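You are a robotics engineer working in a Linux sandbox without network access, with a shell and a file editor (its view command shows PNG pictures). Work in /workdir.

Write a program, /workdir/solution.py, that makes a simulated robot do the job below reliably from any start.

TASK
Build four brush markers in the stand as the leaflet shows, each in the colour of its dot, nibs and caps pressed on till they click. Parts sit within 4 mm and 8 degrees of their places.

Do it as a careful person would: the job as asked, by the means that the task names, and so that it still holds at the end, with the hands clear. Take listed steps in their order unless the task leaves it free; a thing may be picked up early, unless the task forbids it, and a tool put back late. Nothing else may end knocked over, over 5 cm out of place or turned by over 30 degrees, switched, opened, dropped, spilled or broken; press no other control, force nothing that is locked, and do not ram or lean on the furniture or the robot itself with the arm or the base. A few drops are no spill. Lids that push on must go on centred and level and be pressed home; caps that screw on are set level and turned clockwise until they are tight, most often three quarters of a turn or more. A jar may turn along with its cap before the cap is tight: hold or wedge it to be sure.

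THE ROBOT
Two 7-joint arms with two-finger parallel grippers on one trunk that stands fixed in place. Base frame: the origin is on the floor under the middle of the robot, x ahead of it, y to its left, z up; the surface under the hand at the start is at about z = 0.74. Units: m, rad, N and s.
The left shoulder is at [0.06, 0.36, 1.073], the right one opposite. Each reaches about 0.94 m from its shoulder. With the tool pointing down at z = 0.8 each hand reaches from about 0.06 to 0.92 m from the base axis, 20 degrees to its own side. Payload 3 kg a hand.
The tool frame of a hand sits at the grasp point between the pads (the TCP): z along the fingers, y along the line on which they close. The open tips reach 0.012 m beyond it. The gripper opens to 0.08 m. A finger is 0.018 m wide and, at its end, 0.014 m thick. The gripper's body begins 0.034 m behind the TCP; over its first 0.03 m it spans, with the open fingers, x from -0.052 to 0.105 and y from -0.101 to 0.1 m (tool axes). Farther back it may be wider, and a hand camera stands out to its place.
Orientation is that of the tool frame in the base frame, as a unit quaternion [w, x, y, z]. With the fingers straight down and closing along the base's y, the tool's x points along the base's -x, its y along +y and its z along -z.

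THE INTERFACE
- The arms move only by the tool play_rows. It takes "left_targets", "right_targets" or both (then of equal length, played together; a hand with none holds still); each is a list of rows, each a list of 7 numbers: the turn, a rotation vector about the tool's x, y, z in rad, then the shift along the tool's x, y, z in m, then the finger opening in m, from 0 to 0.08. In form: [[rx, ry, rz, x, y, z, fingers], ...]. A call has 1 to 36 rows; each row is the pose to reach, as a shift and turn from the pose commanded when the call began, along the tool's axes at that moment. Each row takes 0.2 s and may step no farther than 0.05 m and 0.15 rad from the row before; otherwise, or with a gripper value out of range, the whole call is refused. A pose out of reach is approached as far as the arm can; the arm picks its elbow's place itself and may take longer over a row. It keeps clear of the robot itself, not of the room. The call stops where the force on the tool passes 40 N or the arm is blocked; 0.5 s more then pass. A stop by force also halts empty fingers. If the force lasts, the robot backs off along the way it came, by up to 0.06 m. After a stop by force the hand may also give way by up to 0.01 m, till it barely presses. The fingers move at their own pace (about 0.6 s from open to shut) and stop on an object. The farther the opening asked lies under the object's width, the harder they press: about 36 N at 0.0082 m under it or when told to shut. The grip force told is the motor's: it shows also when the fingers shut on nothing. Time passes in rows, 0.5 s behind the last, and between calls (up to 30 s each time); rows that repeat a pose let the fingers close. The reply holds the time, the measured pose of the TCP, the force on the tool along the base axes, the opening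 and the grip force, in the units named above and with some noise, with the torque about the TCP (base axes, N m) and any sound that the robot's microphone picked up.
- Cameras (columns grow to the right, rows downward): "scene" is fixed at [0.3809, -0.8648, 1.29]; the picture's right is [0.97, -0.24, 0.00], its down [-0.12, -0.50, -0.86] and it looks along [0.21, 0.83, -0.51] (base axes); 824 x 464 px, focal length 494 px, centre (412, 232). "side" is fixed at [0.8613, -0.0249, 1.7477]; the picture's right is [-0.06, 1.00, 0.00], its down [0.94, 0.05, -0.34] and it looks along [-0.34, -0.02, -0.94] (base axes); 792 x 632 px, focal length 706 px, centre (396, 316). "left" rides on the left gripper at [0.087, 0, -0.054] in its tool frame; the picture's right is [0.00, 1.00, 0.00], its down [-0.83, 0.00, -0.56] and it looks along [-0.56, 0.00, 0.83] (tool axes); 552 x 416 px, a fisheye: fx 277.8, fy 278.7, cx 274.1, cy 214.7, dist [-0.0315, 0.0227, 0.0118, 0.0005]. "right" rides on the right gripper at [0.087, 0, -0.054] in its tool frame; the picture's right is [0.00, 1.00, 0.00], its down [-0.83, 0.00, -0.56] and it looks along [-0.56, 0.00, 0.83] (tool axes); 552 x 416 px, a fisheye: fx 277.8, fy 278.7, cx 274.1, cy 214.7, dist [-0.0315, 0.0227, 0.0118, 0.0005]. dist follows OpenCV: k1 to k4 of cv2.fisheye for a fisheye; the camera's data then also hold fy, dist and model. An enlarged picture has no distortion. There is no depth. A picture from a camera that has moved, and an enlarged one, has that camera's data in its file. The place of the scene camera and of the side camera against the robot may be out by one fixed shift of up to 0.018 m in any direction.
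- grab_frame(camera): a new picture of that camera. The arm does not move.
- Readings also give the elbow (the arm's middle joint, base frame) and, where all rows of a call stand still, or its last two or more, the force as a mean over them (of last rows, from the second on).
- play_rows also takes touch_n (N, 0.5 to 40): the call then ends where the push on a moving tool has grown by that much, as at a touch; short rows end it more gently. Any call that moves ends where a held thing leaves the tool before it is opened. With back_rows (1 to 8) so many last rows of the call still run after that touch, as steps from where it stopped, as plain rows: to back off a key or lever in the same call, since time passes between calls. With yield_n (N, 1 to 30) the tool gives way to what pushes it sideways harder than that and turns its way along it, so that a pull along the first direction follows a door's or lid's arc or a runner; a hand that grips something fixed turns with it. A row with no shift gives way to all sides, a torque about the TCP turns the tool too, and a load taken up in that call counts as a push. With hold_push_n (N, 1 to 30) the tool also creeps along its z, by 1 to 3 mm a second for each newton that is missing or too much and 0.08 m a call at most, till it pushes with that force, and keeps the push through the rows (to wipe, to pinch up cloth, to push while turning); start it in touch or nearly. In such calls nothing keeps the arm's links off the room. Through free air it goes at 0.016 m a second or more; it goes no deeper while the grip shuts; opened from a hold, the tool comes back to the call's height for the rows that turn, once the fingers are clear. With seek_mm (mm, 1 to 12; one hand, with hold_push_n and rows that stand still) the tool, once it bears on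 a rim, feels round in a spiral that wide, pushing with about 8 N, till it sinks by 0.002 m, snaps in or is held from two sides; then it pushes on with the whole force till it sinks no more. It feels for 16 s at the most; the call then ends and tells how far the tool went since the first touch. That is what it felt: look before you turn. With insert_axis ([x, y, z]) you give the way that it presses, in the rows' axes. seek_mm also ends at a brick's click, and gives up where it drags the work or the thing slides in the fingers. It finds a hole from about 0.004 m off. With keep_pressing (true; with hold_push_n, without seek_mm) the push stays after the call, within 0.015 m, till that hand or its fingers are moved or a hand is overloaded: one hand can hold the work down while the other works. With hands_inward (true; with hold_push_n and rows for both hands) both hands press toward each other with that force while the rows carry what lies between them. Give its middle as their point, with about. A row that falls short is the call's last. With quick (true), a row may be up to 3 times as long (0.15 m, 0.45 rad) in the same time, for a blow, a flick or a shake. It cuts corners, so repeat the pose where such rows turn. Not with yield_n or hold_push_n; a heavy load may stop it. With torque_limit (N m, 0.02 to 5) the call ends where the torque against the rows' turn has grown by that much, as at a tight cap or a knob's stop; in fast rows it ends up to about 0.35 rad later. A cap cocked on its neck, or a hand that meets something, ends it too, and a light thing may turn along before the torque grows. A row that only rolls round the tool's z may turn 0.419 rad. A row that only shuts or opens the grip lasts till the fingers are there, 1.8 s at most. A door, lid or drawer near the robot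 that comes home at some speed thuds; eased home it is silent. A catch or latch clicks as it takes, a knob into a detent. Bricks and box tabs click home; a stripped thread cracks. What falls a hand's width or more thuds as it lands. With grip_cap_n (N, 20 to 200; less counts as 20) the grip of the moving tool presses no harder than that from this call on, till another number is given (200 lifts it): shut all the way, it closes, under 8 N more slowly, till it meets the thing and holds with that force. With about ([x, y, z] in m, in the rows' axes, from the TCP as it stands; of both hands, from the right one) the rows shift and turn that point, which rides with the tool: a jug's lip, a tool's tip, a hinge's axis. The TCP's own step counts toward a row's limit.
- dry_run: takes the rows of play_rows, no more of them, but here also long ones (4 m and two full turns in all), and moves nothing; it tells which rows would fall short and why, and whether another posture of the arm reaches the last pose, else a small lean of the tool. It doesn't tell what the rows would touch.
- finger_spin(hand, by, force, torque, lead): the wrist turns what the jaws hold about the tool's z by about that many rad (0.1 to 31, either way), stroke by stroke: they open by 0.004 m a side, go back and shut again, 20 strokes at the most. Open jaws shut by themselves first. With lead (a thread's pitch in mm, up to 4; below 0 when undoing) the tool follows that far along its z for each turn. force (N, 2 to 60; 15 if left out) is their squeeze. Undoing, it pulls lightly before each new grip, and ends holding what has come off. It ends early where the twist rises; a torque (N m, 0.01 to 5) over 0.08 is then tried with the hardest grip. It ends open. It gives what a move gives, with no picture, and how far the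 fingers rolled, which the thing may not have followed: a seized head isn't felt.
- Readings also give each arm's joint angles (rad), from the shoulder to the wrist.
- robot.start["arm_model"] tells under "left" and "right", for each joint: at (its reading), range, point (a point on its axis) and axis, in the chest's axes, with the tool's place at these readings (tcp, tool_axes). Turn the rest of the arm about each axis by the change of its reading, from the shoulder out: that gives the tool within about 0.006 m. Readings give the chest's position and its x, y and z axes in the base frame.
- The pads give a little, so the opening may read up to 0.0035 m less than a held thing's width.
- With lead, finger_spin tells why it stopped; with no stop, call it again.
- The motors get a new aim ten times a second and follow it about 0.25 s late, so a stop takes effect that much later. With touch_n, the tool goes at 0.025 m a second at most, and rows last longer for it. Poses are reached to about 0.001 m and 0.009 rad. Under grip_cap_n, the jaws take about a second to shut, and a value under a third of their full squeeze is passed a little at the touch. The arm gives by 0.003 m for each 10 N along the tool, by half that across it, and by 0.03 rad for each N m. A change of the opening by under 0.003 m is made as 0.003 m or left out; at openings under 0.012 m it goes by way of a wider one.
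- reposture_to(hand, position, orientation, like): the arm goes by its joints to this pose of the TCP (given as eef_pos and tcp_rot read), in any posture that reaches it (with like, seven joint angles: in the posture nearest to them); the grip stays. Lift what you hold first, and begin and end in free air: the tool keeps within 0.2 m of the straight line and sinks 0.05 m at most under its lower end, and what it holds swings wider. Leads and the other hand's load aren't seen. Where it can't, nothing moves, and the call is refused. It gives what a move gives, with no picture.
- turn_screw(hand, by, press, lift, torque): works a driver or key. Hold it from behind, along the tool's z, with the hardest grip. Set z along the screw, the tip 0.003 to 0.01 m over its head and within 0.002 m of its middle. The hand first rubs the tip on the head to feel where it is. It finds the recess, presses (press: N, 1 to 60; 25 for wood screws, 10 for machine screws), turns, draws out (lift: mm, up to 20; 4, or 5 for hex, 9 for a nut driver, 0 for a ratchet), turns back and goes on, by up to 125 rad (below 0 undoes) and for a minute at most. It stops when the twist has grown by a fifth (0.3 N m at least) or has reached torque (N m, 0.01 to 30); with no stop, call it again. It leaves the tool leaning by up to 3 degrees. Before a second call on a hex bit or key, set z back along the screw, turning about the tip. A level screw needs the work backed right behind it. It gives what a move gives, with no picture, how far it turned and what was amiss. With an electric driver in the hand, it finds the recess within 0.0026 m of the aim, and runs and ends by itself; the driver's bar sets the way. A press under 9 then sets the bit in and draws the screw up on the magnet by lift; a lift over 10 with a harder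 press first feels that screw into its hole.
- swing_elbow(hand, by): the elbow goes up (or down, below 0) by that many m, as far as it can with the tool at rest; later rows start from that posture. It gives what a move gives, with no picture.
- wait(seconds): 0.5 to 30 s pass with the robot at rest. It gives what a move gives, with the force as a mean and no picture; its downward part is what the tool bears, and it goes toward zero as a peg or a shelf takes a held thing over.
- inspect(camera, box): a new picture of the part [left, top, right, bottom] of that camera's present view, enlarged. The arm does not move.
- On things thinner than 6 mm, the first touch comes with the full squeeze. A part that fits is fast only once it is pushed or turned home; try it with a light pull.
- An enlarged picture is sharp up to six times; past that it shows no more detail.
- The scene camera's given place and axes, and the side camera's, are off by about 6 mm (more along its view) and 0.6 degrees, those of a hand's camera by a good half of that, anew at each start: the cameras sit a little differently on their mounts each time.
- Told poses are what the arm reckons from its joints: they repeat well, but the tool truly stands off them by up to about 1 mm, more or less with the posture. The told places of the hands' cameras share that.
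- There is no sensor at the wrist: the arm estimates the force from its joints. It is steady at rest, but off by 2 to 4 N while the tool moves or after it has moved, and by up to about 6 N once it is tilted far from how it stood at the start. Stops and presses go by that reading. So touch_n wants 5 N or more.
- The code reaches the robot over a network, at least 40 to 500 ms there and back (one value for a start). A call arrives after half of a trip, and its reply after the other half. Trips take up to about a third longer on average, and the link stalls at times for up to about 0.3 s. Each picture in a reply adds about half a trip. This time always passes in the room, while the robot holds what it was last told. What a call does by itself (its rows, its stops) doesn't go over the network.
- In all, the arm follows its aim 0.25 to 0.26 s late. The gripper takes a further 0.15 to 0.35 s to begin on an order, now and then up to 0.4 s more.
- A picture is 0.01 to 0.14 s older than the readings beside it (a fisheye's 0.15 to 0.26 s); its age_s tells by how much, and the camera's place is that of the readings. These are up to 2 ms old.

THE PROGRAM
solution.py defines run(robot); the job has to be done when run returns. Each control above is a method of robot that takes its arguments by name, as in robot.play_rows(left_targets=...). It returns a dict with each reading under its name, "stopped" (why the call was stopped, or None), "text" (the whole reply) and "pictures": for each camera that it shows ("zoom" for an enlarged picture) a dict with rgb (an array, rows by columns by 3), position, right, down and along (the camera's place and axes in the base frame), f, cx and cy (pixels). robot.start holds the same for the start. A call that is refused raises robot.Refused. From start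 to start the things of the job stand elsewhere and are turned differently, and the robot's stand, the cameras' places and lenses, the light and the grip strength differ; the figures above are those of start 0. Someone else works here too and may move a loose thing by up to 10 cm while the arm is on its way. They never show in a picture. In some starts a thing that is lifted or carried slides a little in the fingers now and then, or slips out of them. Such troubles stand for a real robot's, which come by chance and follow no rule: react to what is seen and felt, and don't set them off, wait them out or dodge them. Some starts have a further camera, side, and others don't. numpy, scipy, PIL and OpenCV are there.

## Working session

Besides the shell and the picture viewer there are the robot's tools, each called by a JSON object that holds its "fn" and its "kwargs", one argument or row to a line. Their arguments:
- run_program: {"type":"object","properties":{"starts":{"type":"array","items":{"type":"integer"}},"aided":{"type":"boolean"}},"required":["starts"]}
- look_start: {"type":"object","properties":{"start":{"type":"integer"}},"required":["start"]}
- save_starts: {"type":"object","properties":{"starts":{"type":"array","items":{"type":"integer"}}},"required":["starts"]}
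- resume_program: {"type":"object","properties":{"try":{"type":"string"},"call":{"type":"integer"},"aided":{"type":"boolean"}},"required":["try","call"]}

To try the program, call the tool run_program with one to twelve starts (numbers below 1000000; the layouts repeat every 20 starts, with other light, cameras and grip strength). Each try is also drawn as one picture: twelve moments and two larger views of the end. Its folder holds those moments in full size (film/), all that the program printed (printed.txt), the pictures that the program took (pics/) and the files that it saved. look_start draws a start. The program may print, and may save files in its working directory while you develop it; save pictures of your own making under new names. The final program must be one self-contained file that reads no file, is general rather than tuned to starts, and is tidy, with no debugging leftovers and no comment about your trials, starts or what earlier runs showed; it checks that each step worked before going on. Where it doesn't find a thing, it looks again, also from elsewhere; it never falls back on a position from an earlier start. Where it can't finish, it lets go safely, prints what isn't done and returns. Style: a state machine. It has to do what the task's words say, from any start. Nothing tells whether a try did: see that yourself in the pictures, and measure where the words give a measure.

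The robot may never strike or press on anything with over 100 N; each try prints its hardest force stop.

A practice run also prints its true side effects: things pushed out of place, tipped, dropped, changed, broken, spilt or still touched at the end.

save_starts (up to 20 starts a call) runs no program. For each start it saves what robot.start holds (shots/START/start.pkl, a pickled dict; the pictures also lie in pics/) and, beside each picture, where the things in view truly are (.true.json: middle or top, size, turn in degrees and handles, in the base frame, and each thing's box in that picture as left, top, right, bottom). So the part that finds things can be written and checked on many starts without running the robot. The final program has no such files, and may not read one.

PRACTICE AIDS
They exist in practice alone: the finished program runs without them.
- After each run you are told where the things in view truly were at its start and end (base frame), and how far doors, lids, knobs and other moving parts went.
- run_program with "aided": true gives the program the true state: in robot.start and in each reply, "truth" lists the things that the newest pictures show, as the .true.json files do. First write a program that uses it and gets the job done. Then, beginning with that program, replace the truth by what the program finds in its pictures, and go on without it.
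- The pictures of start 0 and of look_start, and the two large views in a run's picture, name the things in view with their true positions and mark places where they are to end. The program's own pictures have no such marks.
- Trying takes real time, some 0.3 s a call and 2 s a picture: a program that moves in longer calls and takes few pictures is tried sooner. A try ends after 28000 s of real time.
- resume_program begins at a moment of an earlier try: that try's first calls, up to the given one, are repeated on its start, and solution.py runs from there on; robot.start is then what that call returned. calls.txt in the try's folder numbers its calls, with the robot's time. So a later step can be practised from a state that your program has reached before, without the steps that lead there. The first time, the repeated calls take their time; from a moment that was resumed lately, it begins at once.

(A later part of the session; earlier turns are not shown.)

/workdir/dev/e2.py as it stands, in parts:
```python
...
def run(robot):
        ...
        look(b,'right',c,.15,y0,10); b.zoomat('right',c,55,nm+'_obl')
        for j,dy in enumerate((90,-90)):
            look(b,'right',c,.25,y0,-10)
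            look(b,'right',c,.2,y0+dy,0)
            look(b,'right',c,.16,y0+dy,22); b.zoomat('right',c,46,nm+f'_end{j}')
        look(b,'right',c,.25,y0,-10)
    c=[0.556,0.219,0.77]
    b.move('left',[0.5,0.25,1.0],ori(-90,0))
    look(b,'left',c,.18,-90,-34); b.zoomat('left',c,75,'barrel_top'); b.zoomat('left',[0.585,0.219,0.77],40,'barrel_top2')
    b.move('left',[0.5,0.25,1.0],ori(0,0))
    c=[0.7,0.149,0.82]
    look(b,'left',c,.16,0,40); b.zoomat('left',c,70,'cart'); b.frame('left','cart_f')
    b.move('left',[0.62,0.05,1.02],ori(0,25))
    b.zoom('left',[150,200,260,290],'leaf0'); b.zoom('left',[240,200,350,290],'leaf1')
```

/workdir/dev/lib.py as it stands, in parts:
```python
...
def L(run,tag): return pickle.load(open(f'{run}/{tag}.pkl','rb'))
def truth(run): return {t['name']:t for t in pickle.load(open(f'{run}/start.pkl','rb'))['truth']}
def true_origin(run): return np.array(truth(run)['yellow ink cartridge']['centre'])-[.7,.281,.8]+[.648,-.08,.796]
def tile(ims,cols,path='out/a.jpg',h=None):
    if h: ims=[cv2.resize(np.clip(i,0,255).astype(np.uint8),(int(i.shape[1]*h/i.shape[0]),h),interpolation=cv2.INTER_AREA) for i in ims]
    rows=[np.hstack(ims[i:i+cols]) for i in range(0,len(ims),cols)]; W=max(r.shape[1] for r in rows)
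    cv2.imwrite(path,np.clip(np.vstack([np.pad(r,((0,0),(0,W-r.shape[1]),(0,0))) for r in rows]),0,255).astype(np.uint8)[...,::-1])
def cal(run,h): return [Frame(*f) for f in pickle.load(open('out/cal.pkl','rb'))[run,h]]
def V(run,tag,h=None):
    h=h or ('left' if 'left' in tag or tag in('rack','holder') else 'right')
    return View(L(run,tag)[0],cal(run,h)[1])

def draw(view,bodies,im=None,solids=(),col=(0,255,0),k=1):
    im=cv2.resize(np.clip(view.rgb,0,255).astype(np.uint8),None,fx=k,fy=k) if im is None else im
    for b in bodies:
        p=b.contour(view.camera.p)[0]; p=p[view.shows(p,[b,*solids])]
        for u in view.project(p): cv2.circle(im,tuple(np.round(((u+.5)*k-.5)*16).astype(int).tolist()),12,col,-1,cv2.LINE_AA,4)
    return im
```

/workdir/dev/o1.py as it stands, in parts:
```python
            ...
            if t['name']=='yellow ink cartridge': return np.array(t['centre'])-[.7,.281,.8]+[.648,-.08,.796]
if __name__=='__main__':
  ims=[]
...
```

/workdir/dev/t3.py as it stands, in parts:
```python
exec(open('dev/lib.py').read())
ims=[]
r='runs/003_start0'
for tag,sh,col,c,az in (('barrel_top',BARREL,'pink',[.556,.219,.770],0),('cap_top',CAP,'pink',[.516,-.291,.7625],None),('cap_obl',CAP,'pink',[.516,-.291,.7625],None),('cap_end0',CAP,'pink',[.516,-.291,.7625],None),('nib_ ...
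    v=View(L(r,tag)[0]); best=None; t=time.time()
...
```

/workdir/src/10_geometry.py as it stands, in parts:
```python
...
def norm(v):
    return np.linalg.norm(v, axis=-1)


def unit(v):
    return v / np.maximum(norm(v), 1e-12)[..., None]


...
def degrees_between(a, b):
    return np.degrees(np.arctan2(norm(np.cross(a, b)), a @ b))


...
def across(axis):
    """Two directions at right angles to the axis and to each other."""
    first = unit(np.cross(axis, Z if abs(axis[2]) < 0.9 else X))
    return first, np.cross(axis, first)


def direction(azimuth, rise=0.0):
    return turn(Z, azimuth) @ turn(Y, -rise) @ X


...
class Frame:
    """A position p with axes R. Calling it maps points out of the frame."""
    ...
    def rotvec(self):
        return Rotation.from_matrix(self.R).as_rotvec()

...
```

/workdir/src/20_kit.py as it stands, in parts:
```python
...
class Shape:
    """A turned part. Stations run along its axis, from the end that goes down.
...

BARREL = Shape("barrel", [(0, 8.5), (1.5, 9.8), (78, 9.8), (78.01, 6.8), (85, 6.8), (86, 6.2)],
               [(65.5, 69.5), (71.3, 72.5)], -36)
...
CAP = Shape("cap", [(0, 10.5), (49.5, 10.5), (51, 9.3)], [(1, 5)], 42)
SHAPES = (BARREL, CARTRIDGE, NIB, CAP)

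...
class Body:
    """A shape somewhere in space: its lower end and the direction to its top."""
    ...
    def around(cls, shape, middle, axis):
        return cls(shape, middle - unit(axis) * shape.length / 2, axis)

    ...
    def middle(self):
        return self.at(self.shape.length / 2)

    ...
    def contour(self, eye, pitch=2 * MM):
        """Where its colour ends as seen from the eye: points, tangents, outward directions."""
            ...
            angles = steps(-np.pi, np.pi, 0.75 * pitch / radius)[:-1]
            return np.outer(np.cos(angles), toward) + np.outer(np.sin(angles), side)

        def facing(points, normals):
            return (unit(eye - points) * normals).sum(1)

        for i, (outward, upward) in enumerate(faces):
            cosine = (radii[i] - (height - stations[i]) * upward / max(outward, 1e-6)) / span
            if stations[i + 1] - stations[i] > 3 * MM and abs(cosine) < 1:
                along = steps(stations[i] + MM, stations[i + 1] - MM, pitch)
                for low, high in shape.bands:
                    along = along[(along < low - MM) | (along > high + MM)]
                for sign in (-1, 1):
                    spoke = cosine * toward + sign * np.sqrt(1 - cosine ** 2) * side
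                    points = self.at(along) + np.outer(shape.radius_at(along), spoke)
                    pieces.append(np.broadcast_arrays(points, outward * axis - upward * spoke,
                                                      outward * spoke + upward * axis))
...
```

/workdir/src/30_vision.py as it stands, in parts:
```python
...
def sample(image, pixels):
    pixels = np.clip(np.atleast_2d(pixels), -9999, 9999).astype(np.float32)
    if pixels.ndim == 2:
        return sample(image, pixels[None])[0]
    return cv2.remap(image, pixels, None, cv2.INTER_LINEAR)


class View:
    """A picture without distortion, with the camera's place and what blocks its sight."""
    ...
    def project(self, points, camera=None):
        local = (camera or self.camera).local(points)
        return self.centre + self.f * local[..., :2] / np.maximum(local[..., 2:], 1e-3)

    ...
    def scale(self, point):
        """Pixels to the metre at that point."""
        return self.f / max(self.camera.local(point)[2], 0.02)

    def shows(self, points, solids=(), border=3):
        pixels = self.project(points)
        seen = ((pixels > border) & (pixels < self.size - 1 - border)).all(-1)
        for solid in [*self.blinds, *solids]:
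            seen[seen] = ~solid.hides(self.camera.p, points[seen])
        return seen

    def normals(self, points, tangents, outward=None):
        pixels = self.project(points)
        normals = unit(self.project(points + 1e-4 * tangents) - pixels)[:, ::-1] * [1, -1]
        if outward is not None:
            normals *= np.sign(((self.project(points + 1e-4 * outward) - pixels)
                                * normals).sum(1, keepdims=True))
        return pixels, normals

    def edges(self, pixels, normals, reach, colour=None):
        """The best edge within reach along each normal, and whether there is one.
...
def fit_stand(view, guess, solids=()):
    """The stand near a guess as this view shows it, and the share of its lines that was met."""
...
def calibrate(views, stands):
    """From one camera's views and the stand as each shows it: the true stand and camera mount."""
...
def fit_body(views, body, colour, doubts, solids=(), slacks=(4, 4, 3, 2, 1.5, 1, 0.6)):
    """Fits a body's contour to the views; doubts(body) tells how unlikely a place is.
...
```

View /workdir/out/a.jpg

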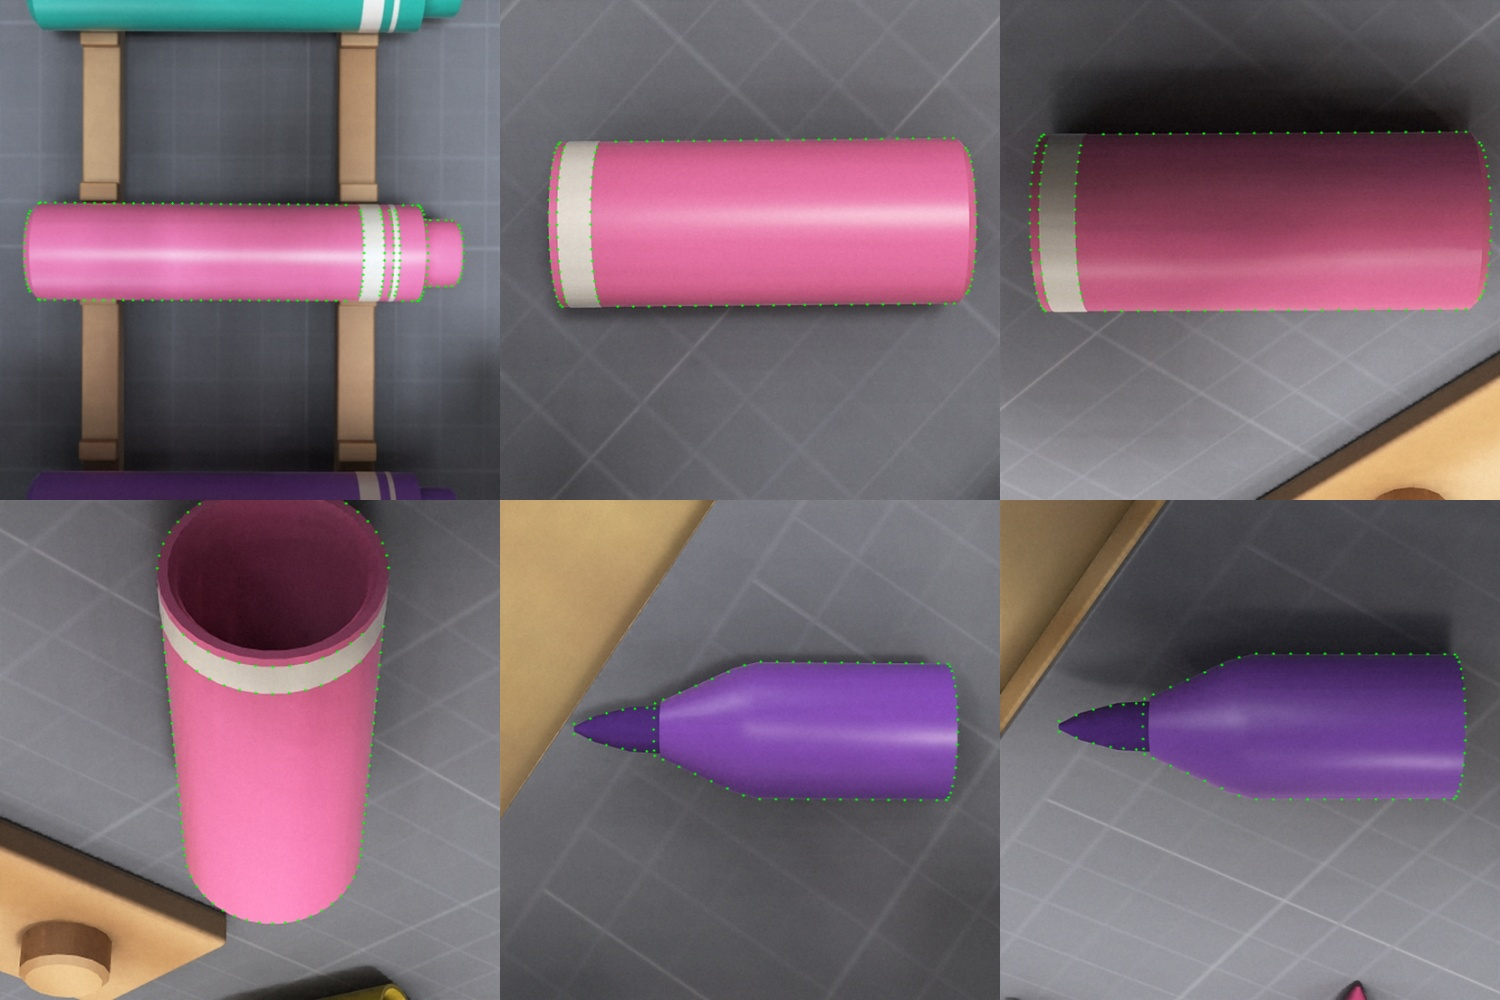

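```bash
cd /workdir; cat > dev/t4.py <<'EOF'
exec(open('dev/lib.py').read())
r='runs/003_start0'
Vs=[View(L(r,f'stand{i}')[0]) for i in range(7)]
sp=[fit_stand(v,Frame([.648,-.08,.796])) for v in Vs]; F,m=calibrate(Vs,[s[0] for s in sp]); print([round(s[1],2) for s in sp],F.p,m.p,m.rotvec())
C=pickle.load(open('out/cal.pkl','rb'))
for rr in (r,'runs/005_start0'): C[rr,'right']=[(F.p,F.R),(m.p,m.R)]; C[rr,'left']=[(F.p,F.R),(np.zeros(3),np.eye(3))]
pickle.dump(C,open('out/cal.pkl','wb'))
def unwrap(v,b,res=.05):
    # picture on the plane through the axis, corrected so that silhouettes read as radii
    eye=v.camera.p; h=(eye-b.foot)@b.axis; to=eye-b.at(h); span=norm(to); to/=span; side=np.cross(b.axis,to)
    s=np.arange(-2,b.shape.length/MM+2,res)*MM; rr=np.arange(-12,12,res)*MM
    c=abs(rr)/span; P=b.at(s)[None]+(abs(rr)*c)[:,None,None]*to+(rr*np.sqrt(1-c*c))[:,None,None]*side
    return sample(v.rgb,v.project(P)),s/MM,rr/MM
def resid(v,b,col):
    p,t,o=b.contour(v.camera.p,1*MM); seen=v.shows(p,[b]); px,n=v.normals(p,t,o); e,f=v.edges(px,n,.8*MM*v.scale(b.middle),col); k=seen&f
    d=((e-px)*n).sum(1)/v.scale(b.middle)/MM; st=(p-b.foot)@b.axis/MM; circ=abs(t@b.axis)<.01
    out=[]
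    for s in np.unique(st[k&circ].round(1)): out.append(f'c{s}:{np.median(d[k&circ&(st.round(1)==s)]):+.2f}')
    for s in np.unique((st[k&~circ]/ (2 if b.shape is NIB else 8)).round()): out.append(f's{s*(2 if b.shape is NIB else 8):.0f}:{np.mean(d[k&~circ&((st/(2 if b.shape is NIB else 8)).round()==s)]):+.2f}')
    return ' '.join(out)
if __name__=='__main__':
  for tags,sh,col,c,az in ((['barrel_top','barrel_top2'],BARREL,'pink',[.556,.219,.770],0),(['cap_top','cap_obl','cap_end0','cap_end1'],CAP,'pink',[.516,-.291,.7625],43),(['nib_top','nib_obl','nib_end0','nib_end1'],NIB,'purple',[.486,-.457,.7605],-56)):
    vs=[V(r,t,'left' if sh is BARREL else 'right') for t in tags]
    B,s=fit_body(vs,Body.around(sh,np.array(c),direction(az)),col,lambda b:[],slacks=(4,4,3,2,1,.6,.6,.6,.6)); print(sh.name,s,(B.middle-c)*1e3,B.axis)
    for v,t in zip(vs,tags):
        b,s=fit_body([v],B,col,lambda b:[],slacks=(2,2,1,.6,.6,.6,.6)); print(' ',t,'depth err',((b.middle-B.middle)@unit(B.middle-v.camera.p)*1e3).round(2),'ang',degrees_between(b.axis,B.axis).round(2)); print('     ',resid(v,b,col))
EOF
python3 dev/t4.py
```

```text
[np.float64(0.97), np.float64(1.0), np.float64(0.93), np.float64(0.97), np.float64(0.99), np.float64(0.97), np.float64(1.0)] [ 0.6484 -0.0795  0.7957] [-0.0007  0.004   0.0024] [ 0.0017 -0.0059  0.0002]
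barrel [0.8396 0.6066] [-2.174  -0.7966 -1.1531] [ 1.     -0.0003 -0.0016]
  barrel_top depth err -0.3 ang 2.19
      c0.0:+0.06 c1.5:-0.17 c65.5:-0.06 c69.5:-0.03 c71.3:+0.21 c72.5:-0.07 c78.0:-0.20 c85.0:+0.15 c86.0:-0.09 s0:-0.14 s8:-0.09 s16:-0.05 s24:-0.02 s32:-0.03 s40:-0.01 s48:+0.01 s56:+0.06 s64:+0.07 s72:+0.03 s80:+0.10 s88:+0.07
  barrel_top2 depth err -0.72 ang 2.79
      c65.5:-0.08 c69.5:+0.02 c71.3:+0.19 c72.5:-0.01 c78.0:-0.17 c85.0:+0.15 c86.0:-0.06 s48:-0.01 s56:-0.00 s64:+0.03 s72:+0.07 s80:+0.10
cap [0.2017 0.9912 0.981  0.8866] [-0.4532  0.934   0.7354] [0.7268 0.6868 0.0046]
  cap_top depth err 0.26 ang 0.24
      c0.0:+0.00 c1.0:-0.00 c5.0:-0.01 c49.5:-0.05 c51.0:-0.01 s8:+0.02 s16:+0.01 s24:+0.01 s32:+0.00 s40:-0.00 s48:-0.01
  cap_obl depth err 0.21 ang 0.51
      c0.0:+0.00 c1.0:+0.01 c5.0:-0.01 c49.5:+0.05 c51.0:-0.01 s8:+0.02 s16:+0.02 s24:+0.02 s32:+0.01 s40:+0.01 s48:+0.01
  cap_end0 depth err -0.23 ang 0.44
      c-0.0:+0.01 c1.0:+0.00 c5.0:+0.01 c49.5:+0.01 s8:-0.00 s16:-0.00 s24:-0.01 s32:-0.02 s40:-0.03 s48:-0.04
  cap_end1 depth err -0.03 ang 0.43
      c0.0:-0.03 c1.0:-0.01 c5.0:+0.02 c49.5:-0.01 c51.0:-0.09 s8:-0.04 s16:-0.04 s24:-0.00 s32:+0.00 s40:+0.01 s48:+0.02
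nib [0.5694 0.7222 0.8052 0.8462] [0.7633 0.1299 0.6813] [ 0.5662 -0.8241  0.0171]
  nib_top depth err -2.24 ang 0.77
      c-0.0:+0.01 c36.0:-0.71 s0:-0.07 s2:-0.06 s4:-0.02 s6:-0.04 s8:-0.03 s10:-0.02 s12:-0.02 s14:-0.01 s16:-0.02 s18:-0.02 s20:-0.03 s22:-0.02 s24:-0.02 s26:+0.16 s28:+0.16 s30:+0.08 s32:+0.02 s34:-0.05 s36:-0.10 s38:+0.18 s40:+0.18 s42:+0.01 s44:+0.02 s46:-0.26
  nib_obl depth err -1.88 ang 1.29
      c-0.0:-0.00 c36.0:-0.68 s2:-0.03 s4:-0.02 s6:-0.02 s8:-0.02 s10:-0.02 s12:-0.02 s14:-0.02 s16:-0.03 s18:-0.02 s20:-0.04 s22:-0.04 s24:-0.08 s26:+0.08 s28:+0.14 s30:+0.11 s32:+0.01 s34:-0.08 s36:-0.10 s38:+0.18 s40:+0.18 s42:+0.06 s44:-0.05 s46:-0.29
  nib_end0 depth err -1.17 ang 1.37
      c0.0:-0.00 c24.0:-0.11 c36.0:+0.41 c41.0:-0.04 s0:-0.02 s2:-0.01 s4:-0.01 s6:-0.01 s8:-0.02 s10:+0.00 s12:+0.00 s14:+0.01 s16:+0.02 s18:+0.02 s20:+0.03 s22:+0.03 s24:+0.02 s26:-0.05 s28:+0.09 s30:+0.08 s32:-0.07 s34:-0.03 s36:-0.15 s38:+0.30 s40:+0.25 s42:-0.02 s44:+0.13 s46:-0.24
  nib_end1 depth err -1.78 ang 0.91
      c-0.0:+0.02 c24.0:-0.09 c36.0:+0.52 c41.0:-0.04 s2:-0.16 s4:-0.10 s6:+0.02 s8:-0.03 s10:-0.00 s12:+0.01 s14:-0.00 s16:-0.08 s18:-0.10 s20:-0.35 s22:-0.00 s24:-0.39 s26:+0.18 s28:+0.16 s30:+0.09 s32:+0.02 s34:-0.04 s36:-0.11 s40:+0.20 s42:-0.00 s44:-0.02 s46:-0.33
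```

```bash
cd /workdir; cat > dev/t5.py <<'EOF'
__name__='x'; exec(open('dev/t4.py').read())
ims=[]
def show(v,b,s0=None,s1=None):
    im,s,rr=unwrap(v,b,.04); im=np.clip(im*1.15,0,255).astype(np.uint8).copy()
    for x in range(0,int(s[-1])+1):
        i=int(round((x+2)/.04))
        if i<im.shape[1]: im[::(3 if x%5==0 else 12),i]=(0,255,0)
        if x%5==0: cv2.putText(im,str(x),(i+2,14),0,.5,(255,255,0))
    for y in range(-11,12): im[int(round((y+12)/.04)),::(3 if y%5==0 else 12)]=(0,255,0)
    return im[:330]
v=V(r,'nib_top','right'); b,_=fit_body([v],Body.around(NIB,np.array([.486,-.457,.7612]),direction(-56)),'purple',lambda b:[(b.middle[2]-.7612)/1e-5,b.axis[2]/1e-4]); ims.append(show(v,b))
v=V(r,'barrel_top','left'); b,_=fit_body([v],Body.around(BARREL,np.array([.556,.219,.770]),X),'pink',lambda b:[b.axis[2]/1e-4]); a=show(v,b); print(resid(v,b,'pink'))
v=V(r,'barrel_top2','left'); b,_=fit_body([v],b,'pink',lambda c:[c.axis[2]/1e-4]); ims.append(np.hstack([a[:,:400],show(v,b)[:,-800:]])); print(resid(v,b,'pink'))
v=V(r,'cart','left'); b,_=fit_body([v],Body.around(CARTRIDGE,np.array([.7,.149,.8]),Z),'pink',lambda c:np.r_[c.axis[0]/1e-4,(c.middle[0]-.7)/1e-5]); a=show(v,b)[:,-500:]; print(resid(v,b,'pink'))
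v=V('runs/005_start0','held3','left'); b,s=fit_body([v],Body(CARTRIDGE,[.6486,-.167,.850],Z),'purple',lambda c:[]); print(s,b.foot,b.axis); c=show(v,b); ims.append(np.hstack([a,c[:,:380],c[:,-380:]])); print(resid(v,b,'purple'))
tile(ims,1)
EOF
python3 dev/t5.py
```

```text
[np.float64(0.97), np.float64(1.0), np.float64(0.93), np.float64(0.97), np.float64(0.99), np.float64(0.97), np.float64(1.0)] [ 0.6484 -0.0795  0.7957] [-0.0007  0.004   0.0024] [ 0.0017 -0.0059  0.0002]
c-0.0:+0.07 c1.5:-0.07 c65.5:-0.01 c69.5:-0.02 c71.3:+0.16 c72.5:+0.00 c78.0:-0.52 c85.0:-0.18 c86.0:-0.56 s0:-0.08 s8:-0.06 s16:-0.03 s24:-0.02 s32:-0.04 s40:-0.06 s48:-0.05 s56:-0.02 s64:-0.01 s72:-0.07 s80:-0.01 s88:-0.02
c65.5:-0.04 c69.5:-0.00 c71.3:+0.20 c72.5:-0.02 c78.0:-0.43 c85.0:-0.03 c86.0:-0.41 s48:+0.05 s56:+0.05 s64:+0.07 s72:+0.07 s80:+0.09 s88:+0.08
c80.0:+0.01 c84.0:+0.01 c87.0:+0.13 c88.0:-0.56 s24:+0.03 s32:-0.02 s40:-0.15 s48:-0.06 s56:-0.13 s64:-0.10 s72:-0.03 s80:-0.02 s88:+0.05
[0.8966] [ 0.6496 -0.1691  0.8518] [ 0.0168 -0.002   0.9999]
c0.0:-0.21 c1.0:-0.09 c4.0:-0.03 c8.0:+0.01 c80.0:-0.04 c84.0:-0.05 c87.0:-0.32 s0:-0.10 s8:-0.01 s16:-0.04 s24:-0.14 s32:-0.03 s40:-0.01 s48:-0.03 s56:+0.01 s64:-0.02 s72:-0.28 s80:-0.43 s88:-0.41
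```

View /workdir/out/a.jpg

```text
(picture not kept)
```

```bash
cd /workdir; cat > dev/t6.py <<'EOF'
__name__='x'; exec(open('dev/t4.py').read())
r5='runs/005_start0'
def bundle(make,p0,items,sig):
    p=np.array(p0,float); bodies=[it[1] for it in items]
    for it in range(6):
        sh=make(p); A=[];y=[]
        for i,(vs,_,col,lim) in enumerate(items):
            b,_=fit_body(vs,Body(sh,bodies[i].foot,bodies[i].axis),col,lambda b:[],slacks=(3,2,1,.6,.6,.6) if it==0 else (.6,.6)); bodies[i]=b
            JJ=[];PP=[];dd=[]
            for v in vs:
                P,t,o=b.contour(v.camera.p,1*MM); st=(P-b.foot)@b.axis/MM; px,n=v.normals(P,t,o); e,f=v.edges(px,n,.7*MM*v.scale(b.middle),col); k=v.shows(P,[b])&f&(st>lim[0])&(st<lim[1])
                e,n,px=e[k],n[k],px[k]; sc=v.scale(b.middle)*MM
                def miss(bb):
                    Q,t2,o2=bb.contour(v.camera.p,.1*MM); q,n2=v.normals(Q,t2,o2); j=norm(P[k][:,None]-Q[None]).argmin(1)
                    return ((e-q[j])*n2[j]).sum(1)/sc
                d=miss(b); w=1/np.sqrt(1+(d/.08)**2)
                J=[(miss(Body(sh,b.foot+e3*2e-5,b.axis))-d)/.02 for e3 in np.eye(3)]+[(miss(Body(sh,b.foot,b.axis+a*5e-4))-d)/.02 for a in across(b.axis)]
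                Pp=[(miss(Body(make(p+.02*u),b.foot,b.axis))-d)/.02 for u in np.eye(len(p))]
                JJ.append(np.array(J).T*w[:,None]); PP.append(np.clip(np.array(Pp).T,-2,2)*w[:,None]); dd.append(d*w)
            J,Pp,d=np.vstack(JJ),np.vstack(PP),np.concatenate(dd); H=lambda M:M-J@np.linalg.lstsq(J,M,rcond=None)[0]
            A.append(H(Pp)); y.append(H(d))
        A=np.vstack(A+[np.diag(.05/np.array(sig))]); y=np.concatenate(y+[(p-p0)*.05/np.array(sig)]); p=p-np.linalg.lstsq(A,y,rcond=None)[0]
    print(sh.name,p.round(2),'rms',y.std().round(3)); 
    for b in bodies: print('   ',b.foot,b.axis)
A=(-9,99)
nb=Body.around(NIB,np.array([.4865,-.457,.761]),direction(-56))
bundle(lambda p:Shape('nib',[(0,p[0]),(p[1],p[0]),(p[2],p[3]),(p[4],p[5]),(p[4]+.01,p[6]),(40,p[7]),(44,p[8]),(47,.3)],[],0),[8.5,24,27.1,7.6,36,3.4,3,2.7,1.7],[([V(r,t,'right')],nb,'purple',A) for t in ('nib_top','nib_obl','nib_end0','nib_end1')],[1,.2,.01]+[1]*6)
bb=Body.around(BARREL,np.array([.554,.218,.769]),X); ub=Body(BARREL,[.648,-.167,.760],Z)
bundle(lambda p:Shape('barrel',[(0,p[0]),(p[1],p[2]),(p[3],p[2]),(p[3]+.01,p[4]),(p[5],p[4]),(86,p[6])],[p[7:9],p[9:11]],0),[8.5,1.5,9.8,78,6.8,85,6.2,66,70,71.8,73],[([V(r,t,'left')],bb,'pink',A) for t in ('barrel_top','barrel_top2')]+[([V(r5,'nib1','right')],ub,'purple',(40,99)),([V(r5,'held3','left')],ub,'purple',(40,85.5))],[1,.1,1,.01,1,.1,1,1,1,1,1])
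cb=Body.around(CAP,np.array([.516,-.290,.763]),direction(43))
bundle(lambda p:Shape('cap',[(0,p[0]),(p[1],p[0]),(51,p[2])],[p[3:5]],0),[10.5,49.5,9.3,1,5],[([V(r,t,'right')],cb,'pink',A) for t in ('cap_top','cap_obl','cap_end0','cap_end1')],[1]*5)
bundle(lambda p:Shape('cart',[(0,p[0]),(p[1],p[2]),(88-p[1],p[2]),(88,p[0])],[p[3:5],88-p[4:2:-1]],0),np.array([4,1,4.9,4,8]),[([V(r,'cart','left')],Body.around(CARTRIDGE,np.array([.7,.149,.8]),Z),'pink',(30,99)),([V(r5,'held3','left')],Body(CARTRIDGE,[.6496,-.169,.852],Z),'purple',(-1,60))],[1,.1,1,.01,.01])
EOF
python3 dev/t6.py
```

```text
[np.float64(0.97), np.float64(1.0), np.float64(0.93), np.float64(0.97), np.float64(0.99), np.float64(0.97), np.float64(1.0)] [ 0.6484 -0.0795  0.7957] [-0.0007  0.004   0.0024] [ 0.0017 -0.0059  0.0002]
nib [ 8.61 23.94 27.1   7.72 35.9   3.59  3.05  2.77  1.71] rms 0.03
    [ 0.4741 -0.437   0.7605] [ 0.5563 -0.8309  0.0087]
    [ 0.4739 -0.4366  0.7608] [ 0.5551 -0.8318  0.0041]
    [ 0.4731 -0.4369  0.7602] [ 0.5565 -0.8308  0.0026]
    [ 0.4734 -0.4374  0.761 ] [ 0.5583 -0.8296 -0.0011]
barrel [ 8.17  1.65  9.8  77.98  6.87 85.05  6.19 65.96 69.99 71.96 72.98] rms 0.031
    [0.5108 0.2182 0.7692] [ 1.     -0.0009 -0.0009]
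    [0.5103 0.2187 0.769 ] [ 1.      0.0009 -0.0024]
    [ 0.647  -0.1671  0.7602] [ 0.0117 -0.0002  0.9999]
    [ 0.678  -0.1709  0.7657] [-0.3636  0.0377  0.9308]
cap [10.51 49.89  9.48  1.01  5.01] rms 0.02
    [ 0.4975 -0.309   0.7628] [0.7239 0.6899 0.0013]
    [ 0.4974 -0.308   0.763 ] [0.7218 0.6921 0.0014]
    [ 0.4968 -0.3075  0.7632] [ 0.724   0.6898 -0.0048]
    [ 0.4969 -0.308   0.7628] [0.7233 0.6905 0.004 ]
cart [3.94 1.09 4.88 3.98 8.01] rms 0.043
    [0.6979 0.1476 0.7565] [ 0.0716 -0.0017  0.9974]
    [ 0.6496 -0.1691  0.8518] [ 0.0171 -0.0017  0.9999]
```

```bash
cd /workdir; python3 - <<'EOF'
import re
s=open('src/20_kit.py').read()
a=s.index('BARREL = Shape'); b=s.index('SHAPES = ')
s=s[:a]+'''BARREL = Shape("barrel", [(0, 8.2), (1.6, 9.8), (78, 9.8), (78.01, 6.87), (85, 6.87), (86, 6.2)],
               [(66, 70), (72, 73)], -36)
CARTRIDGE = Shape("cartridge", [(0, 3.9), (1, 4.9), (87, 4.9), (88, 3.9)], [(4, 8), (80, 84)], -24)
NIB = Shape("nib", [(0, 8.6), (24, 8.6), (27.1, 7.7), (36, 3.55), (36.01, 3.05), (40, 2.8),
                    (44, 1.7), (47, 0.3)], [], 42)
CAP = Shape("cap", [(0, 10.5), (50, 10.5), (51, 9.5)], [(1, 5)], 42)
'''+s[b:]
s=s.replace('stations[i] > 3 * MM','stations[i] > 2.5 * MM')
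open('src/20_kit.py','w').write(s)
EOF
cat > dev/t7.py <<'EOF'
exec(open('dev/lib.py').read())
ims=[]; GT={}
for run in sorted(glob.glob('runs/007_*')):
    T=truth(run)
    for n,t in T.items():
        col,_,k=n.split()
        if k not in('cap','nib') or not os.path.exists(f'{run}/part_{k}_{col}.pkl'): continue
        sh={'cap':CAP,'nib':NIB}[k]; v=V(run,f'part_{k}_{col}'); c=np.array(t['centre'])
        b,s=max((fit_body([v],Body.around(sh,c,direction(a,90-t['tilt'])),col,lambda b:[]) for a in range(0,360,15)),key=lambda r:r[1][0])
        GT[run,k,col]=(b.foot,b.axis)
        print(run[5:],n[:6],k,s.round(2),((b.middle-c)*1e3).round(1),round(degrees_between(b.axis,Z)-t['tilt'],1),t['tilt'],end=' | ' if len(ims)%2==0 else '\n')
        ims.append(draw(v,[b])[110:-110,110:-110])
tile(ims,8,h=220); pickle.dump(GT,open('out/gt.pkl','wb'))
EOF
python3 dev/t7.py
```

```text
007_start14 pink b nib [1.] [ 0.4 -0.2 -2.8] -4.9 90 | 007_start14 pink m cap [0.86] [ 2.3  0.1 -1.3] -0.4 90
007_start14 yellow nib [0.96] [ 0.2 -0.  -0.8] -12.7 90 | 007_start14 yellow cap [0.75] [ 1.9 -0.4 -1.3] 0.3 90
007_start14 teal b nib [0.94] [-0.   0.2  2.6] -41.5 90 | 007_start14 teal m cap [1.] [ 0.9  1.1 -0.9] 0.8 90
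007_start14 purple nib [0.97] [-0.3  0.  -2.6] -2.2 90 | 007_start14 purple cap [0.96] [ 0.5  0.1 -1.6] 3.1 90
007_start5 pink b nib [0.99] [ 0.2  0.5 -1.7] -0.5 90 | 007_start5 pink m cap [0.86] [-0.4  2.1 -2.4] -0.4 90
007_start5 yellow nib [0.93] [-0.4  1.  -0.7] -0.8 90 | 007_start5 yellow cap [0.97] [-1.   0.7 -1.3] -0.2 90
007_start5 teal b nib [0.95] [-0.7  0.7 -2. ] -1.4 90 | 007_start5 teal m cap [1.] [-1.1  1.8 -3.5] 0.2 90
007_start5 purple nib [0.92] [-0.   0.3 -2. ] -0.2 93 | 007_start5 purple cap [1.] [-1.6  0.5 -2. ] 0.1 90
007_start6 pink b nib [1.] [ 0.   1.  -0.5] -6.7 90 | 007_start6 pink m cap [0.95] [-0.1 -1.6 -0. ] -1.5 89
007_start6 yellow nib [0.92] [-0.5 -0.8 -0.4] -1.8 90 | 007_start6 yellow cap [0.92] [-0.2 -0.5 -0.6] 0.9 90
007_start6 teal b nib [0.99] [ 0.1 -0.6 -2.3] -0.7 81 | 007_start6 teal m cap [0.98] [ 0.3 -0.1 -0.4] 0.7 90
007_start6 purple nib [0.93] [ 1.  -1.   0.3] -1.8 90 | 007_start6 purple cap [0.93] [ 0.4 -0.7 -0.7] 0.2 90
007_start9 pink b nib [0.99] [ 0.3 -0.5  0.5] -2.2 90 | 007_start9 pink m cap [1.] [-0.1 -0.3  0.2] 0.2 90
007_start9 yellow nib [1.] [ 0.1  0.1 -0.5] -8.0 90 | 007_start9 yellow cap [0.91] [0.2 0.  0.3] 0.7 90
007_start9 teal b nib [1.] [ 0.7  0.5 -0.5] -4.3 90 | 007_start9 teal m cap [0.97] [ 0.1 -0.8  0.9] 0.3 119
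007_start9 purple nib [1.] [-0.3 -0.4  0.7] -2.1 90 | 007_start9 purple cap [0.96] [ 0.1 -0.1 -0.4] 0.7 90
```

View /workdir/out/a.jpg

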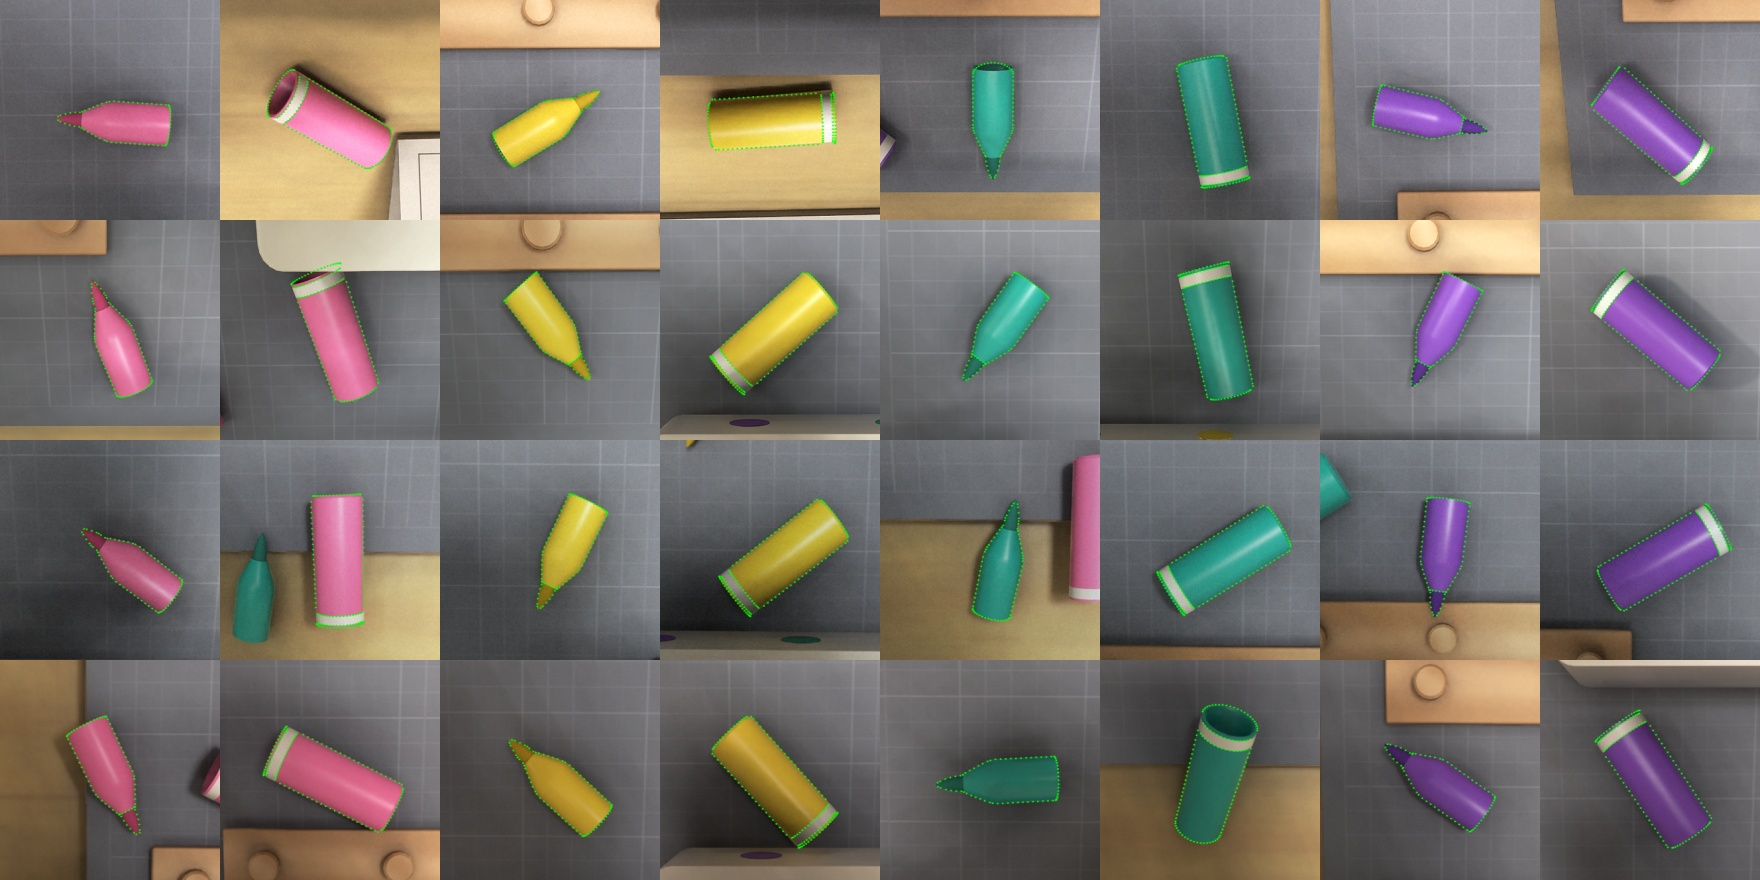

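```bash
cd /workdir; cat > dev/t8.py <<'EOF'
__name__='x'; exec(open('dev/t4.py').read())
GT=pickle.load(open('out/gt.pkl','rb')); ims=[]
for s,col in ((5,'teal'),(5,'purple'),(5,'yellow'),(14,'purple'),(9,'pink'),(6,'teal')):
    run=f'runs/007_start{s}'; v=V(run,f'part_cap_{col}')
    b,_=fit_body([v],Body(CAP,*GT[run,'cap',col]),col,lambda b:[(b.middle[2]-.7625)/1e-5,b.axis[2]/1e-4]); print(s,col,resid(v,b,col))
    u=v.project(b.middle).astype(int); ims.append(cv2.resize(v.rgb[u[1]-130:u[1]+10,u[0]-90:u[0]+50],None,fx=3,fy=3,interpolation=cv2.INTER_NEAREST))
for s in (5,6,9,14):
    run=f'runs/007_start{s}'
    for h in ('left','right'): F,m=cal(run,h); print(s,h,((F.p-true_origin(run))*1e3).round(1),(m.p*1e3).round(1),(m.rotvec()*1e3).round(1))
tile(ims,3)
EOF
python3 dev/t8.py
```

```text
[np.float64(0.97), np.float64(1.0), np.float64(0.93), np.float64(0.97), np.float64(0.99), np.float64(0.97), np.float64(1.0)] [ 0.6484 -0.0795  0.7957] [-0.0007  0.004   0.0024] [ 0.0017 -0.0059  0.0002]
5 teal c-0.0:+0.00 c1.0:+0.00 c5.0:-0.01 c50.0:-0.35 c51.0:-0.30 s8:-0.02 s16:-0.00 s24:-0.01 s32:+0.00 s40:+0.01 s48:+0.04
5 purple c0.0:-0.00 c1.0:+0.01 c5.0:-0.03 c50.0:-0.42 c51.0:-0.35 s8:-0.03 s16:-0.04 s24:-0.05 s32:-0.04 s40:-0.06 s48:-0.16
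5 yellow c0.0:-0.02 c1.0:+0.04 c5.0:-0.03 c50.0:-0.18 c51.0:-0.15 s8:-0.02 s16:-0.01 s24:-0.03 s32:-0.04 s40:-0.05 s48:-0.05
14 purple c0.0:+0.01 c1.0:+0.02 c5.0:-0.08 c50.0:-0.40 c51.0:-0.12 s8:-0.03 s16:+0.02 s24:-0.02 s32:-0.01 s40:-0.01 s48:+0.03
9 pink c0.0:+0.07 c1.0:-0.05 c5.0:-0.03 c50.0:-0.11 c51.0:+0.13 s8:+0.06 s16:+0.03 s24:+0.05 s32:+0.04 s40:+0.05 s48:+0.03
6 teal c-0.0:+0.05 c1.0:-0.03 c5.0:-0.08 c50.0:-0.17 c51.0:+0.02 s8:-0.03 s16:-0.01 s24:-0.01 s32:-0.03 s40:-0.08 s48:-0.12
5 left [-0.4  0.2 -0.6] [-0.9 -1.   6. ] [-2.5  4.  -3.4]
5 right [-0.2  0.6 -1.5] [-1.9 -0.8  3. ] [-0.7  0.7  0.1]
6 left [ 0.6  0.3 -0. ] [-2.8  0.8  4.5] [-2.   0.6  0.9]
6 right [ 0.5 -0.5 -0.1] [-5.1 -2.7  1. ] [-1.6 -1.2 -6.7]
9 left [-0.9 -0.2  0.5] [ 2.8 -0.7 -2.8] [0.2 1.7 0.8]
9 right [-0.   0.4  0.2] [-0.6 -3.9  8.8] [-2.5 -4.6 -3.7]
14 left [-0.2  0.7 -0.4] [ 3.5  2.6 -4.5] [-5.   1.6  6.1]
14 right [ 1.2 -0.2 -0.6] [-0.8 -2.1 -2.9] [ 0.8 -1.   2.8]
```

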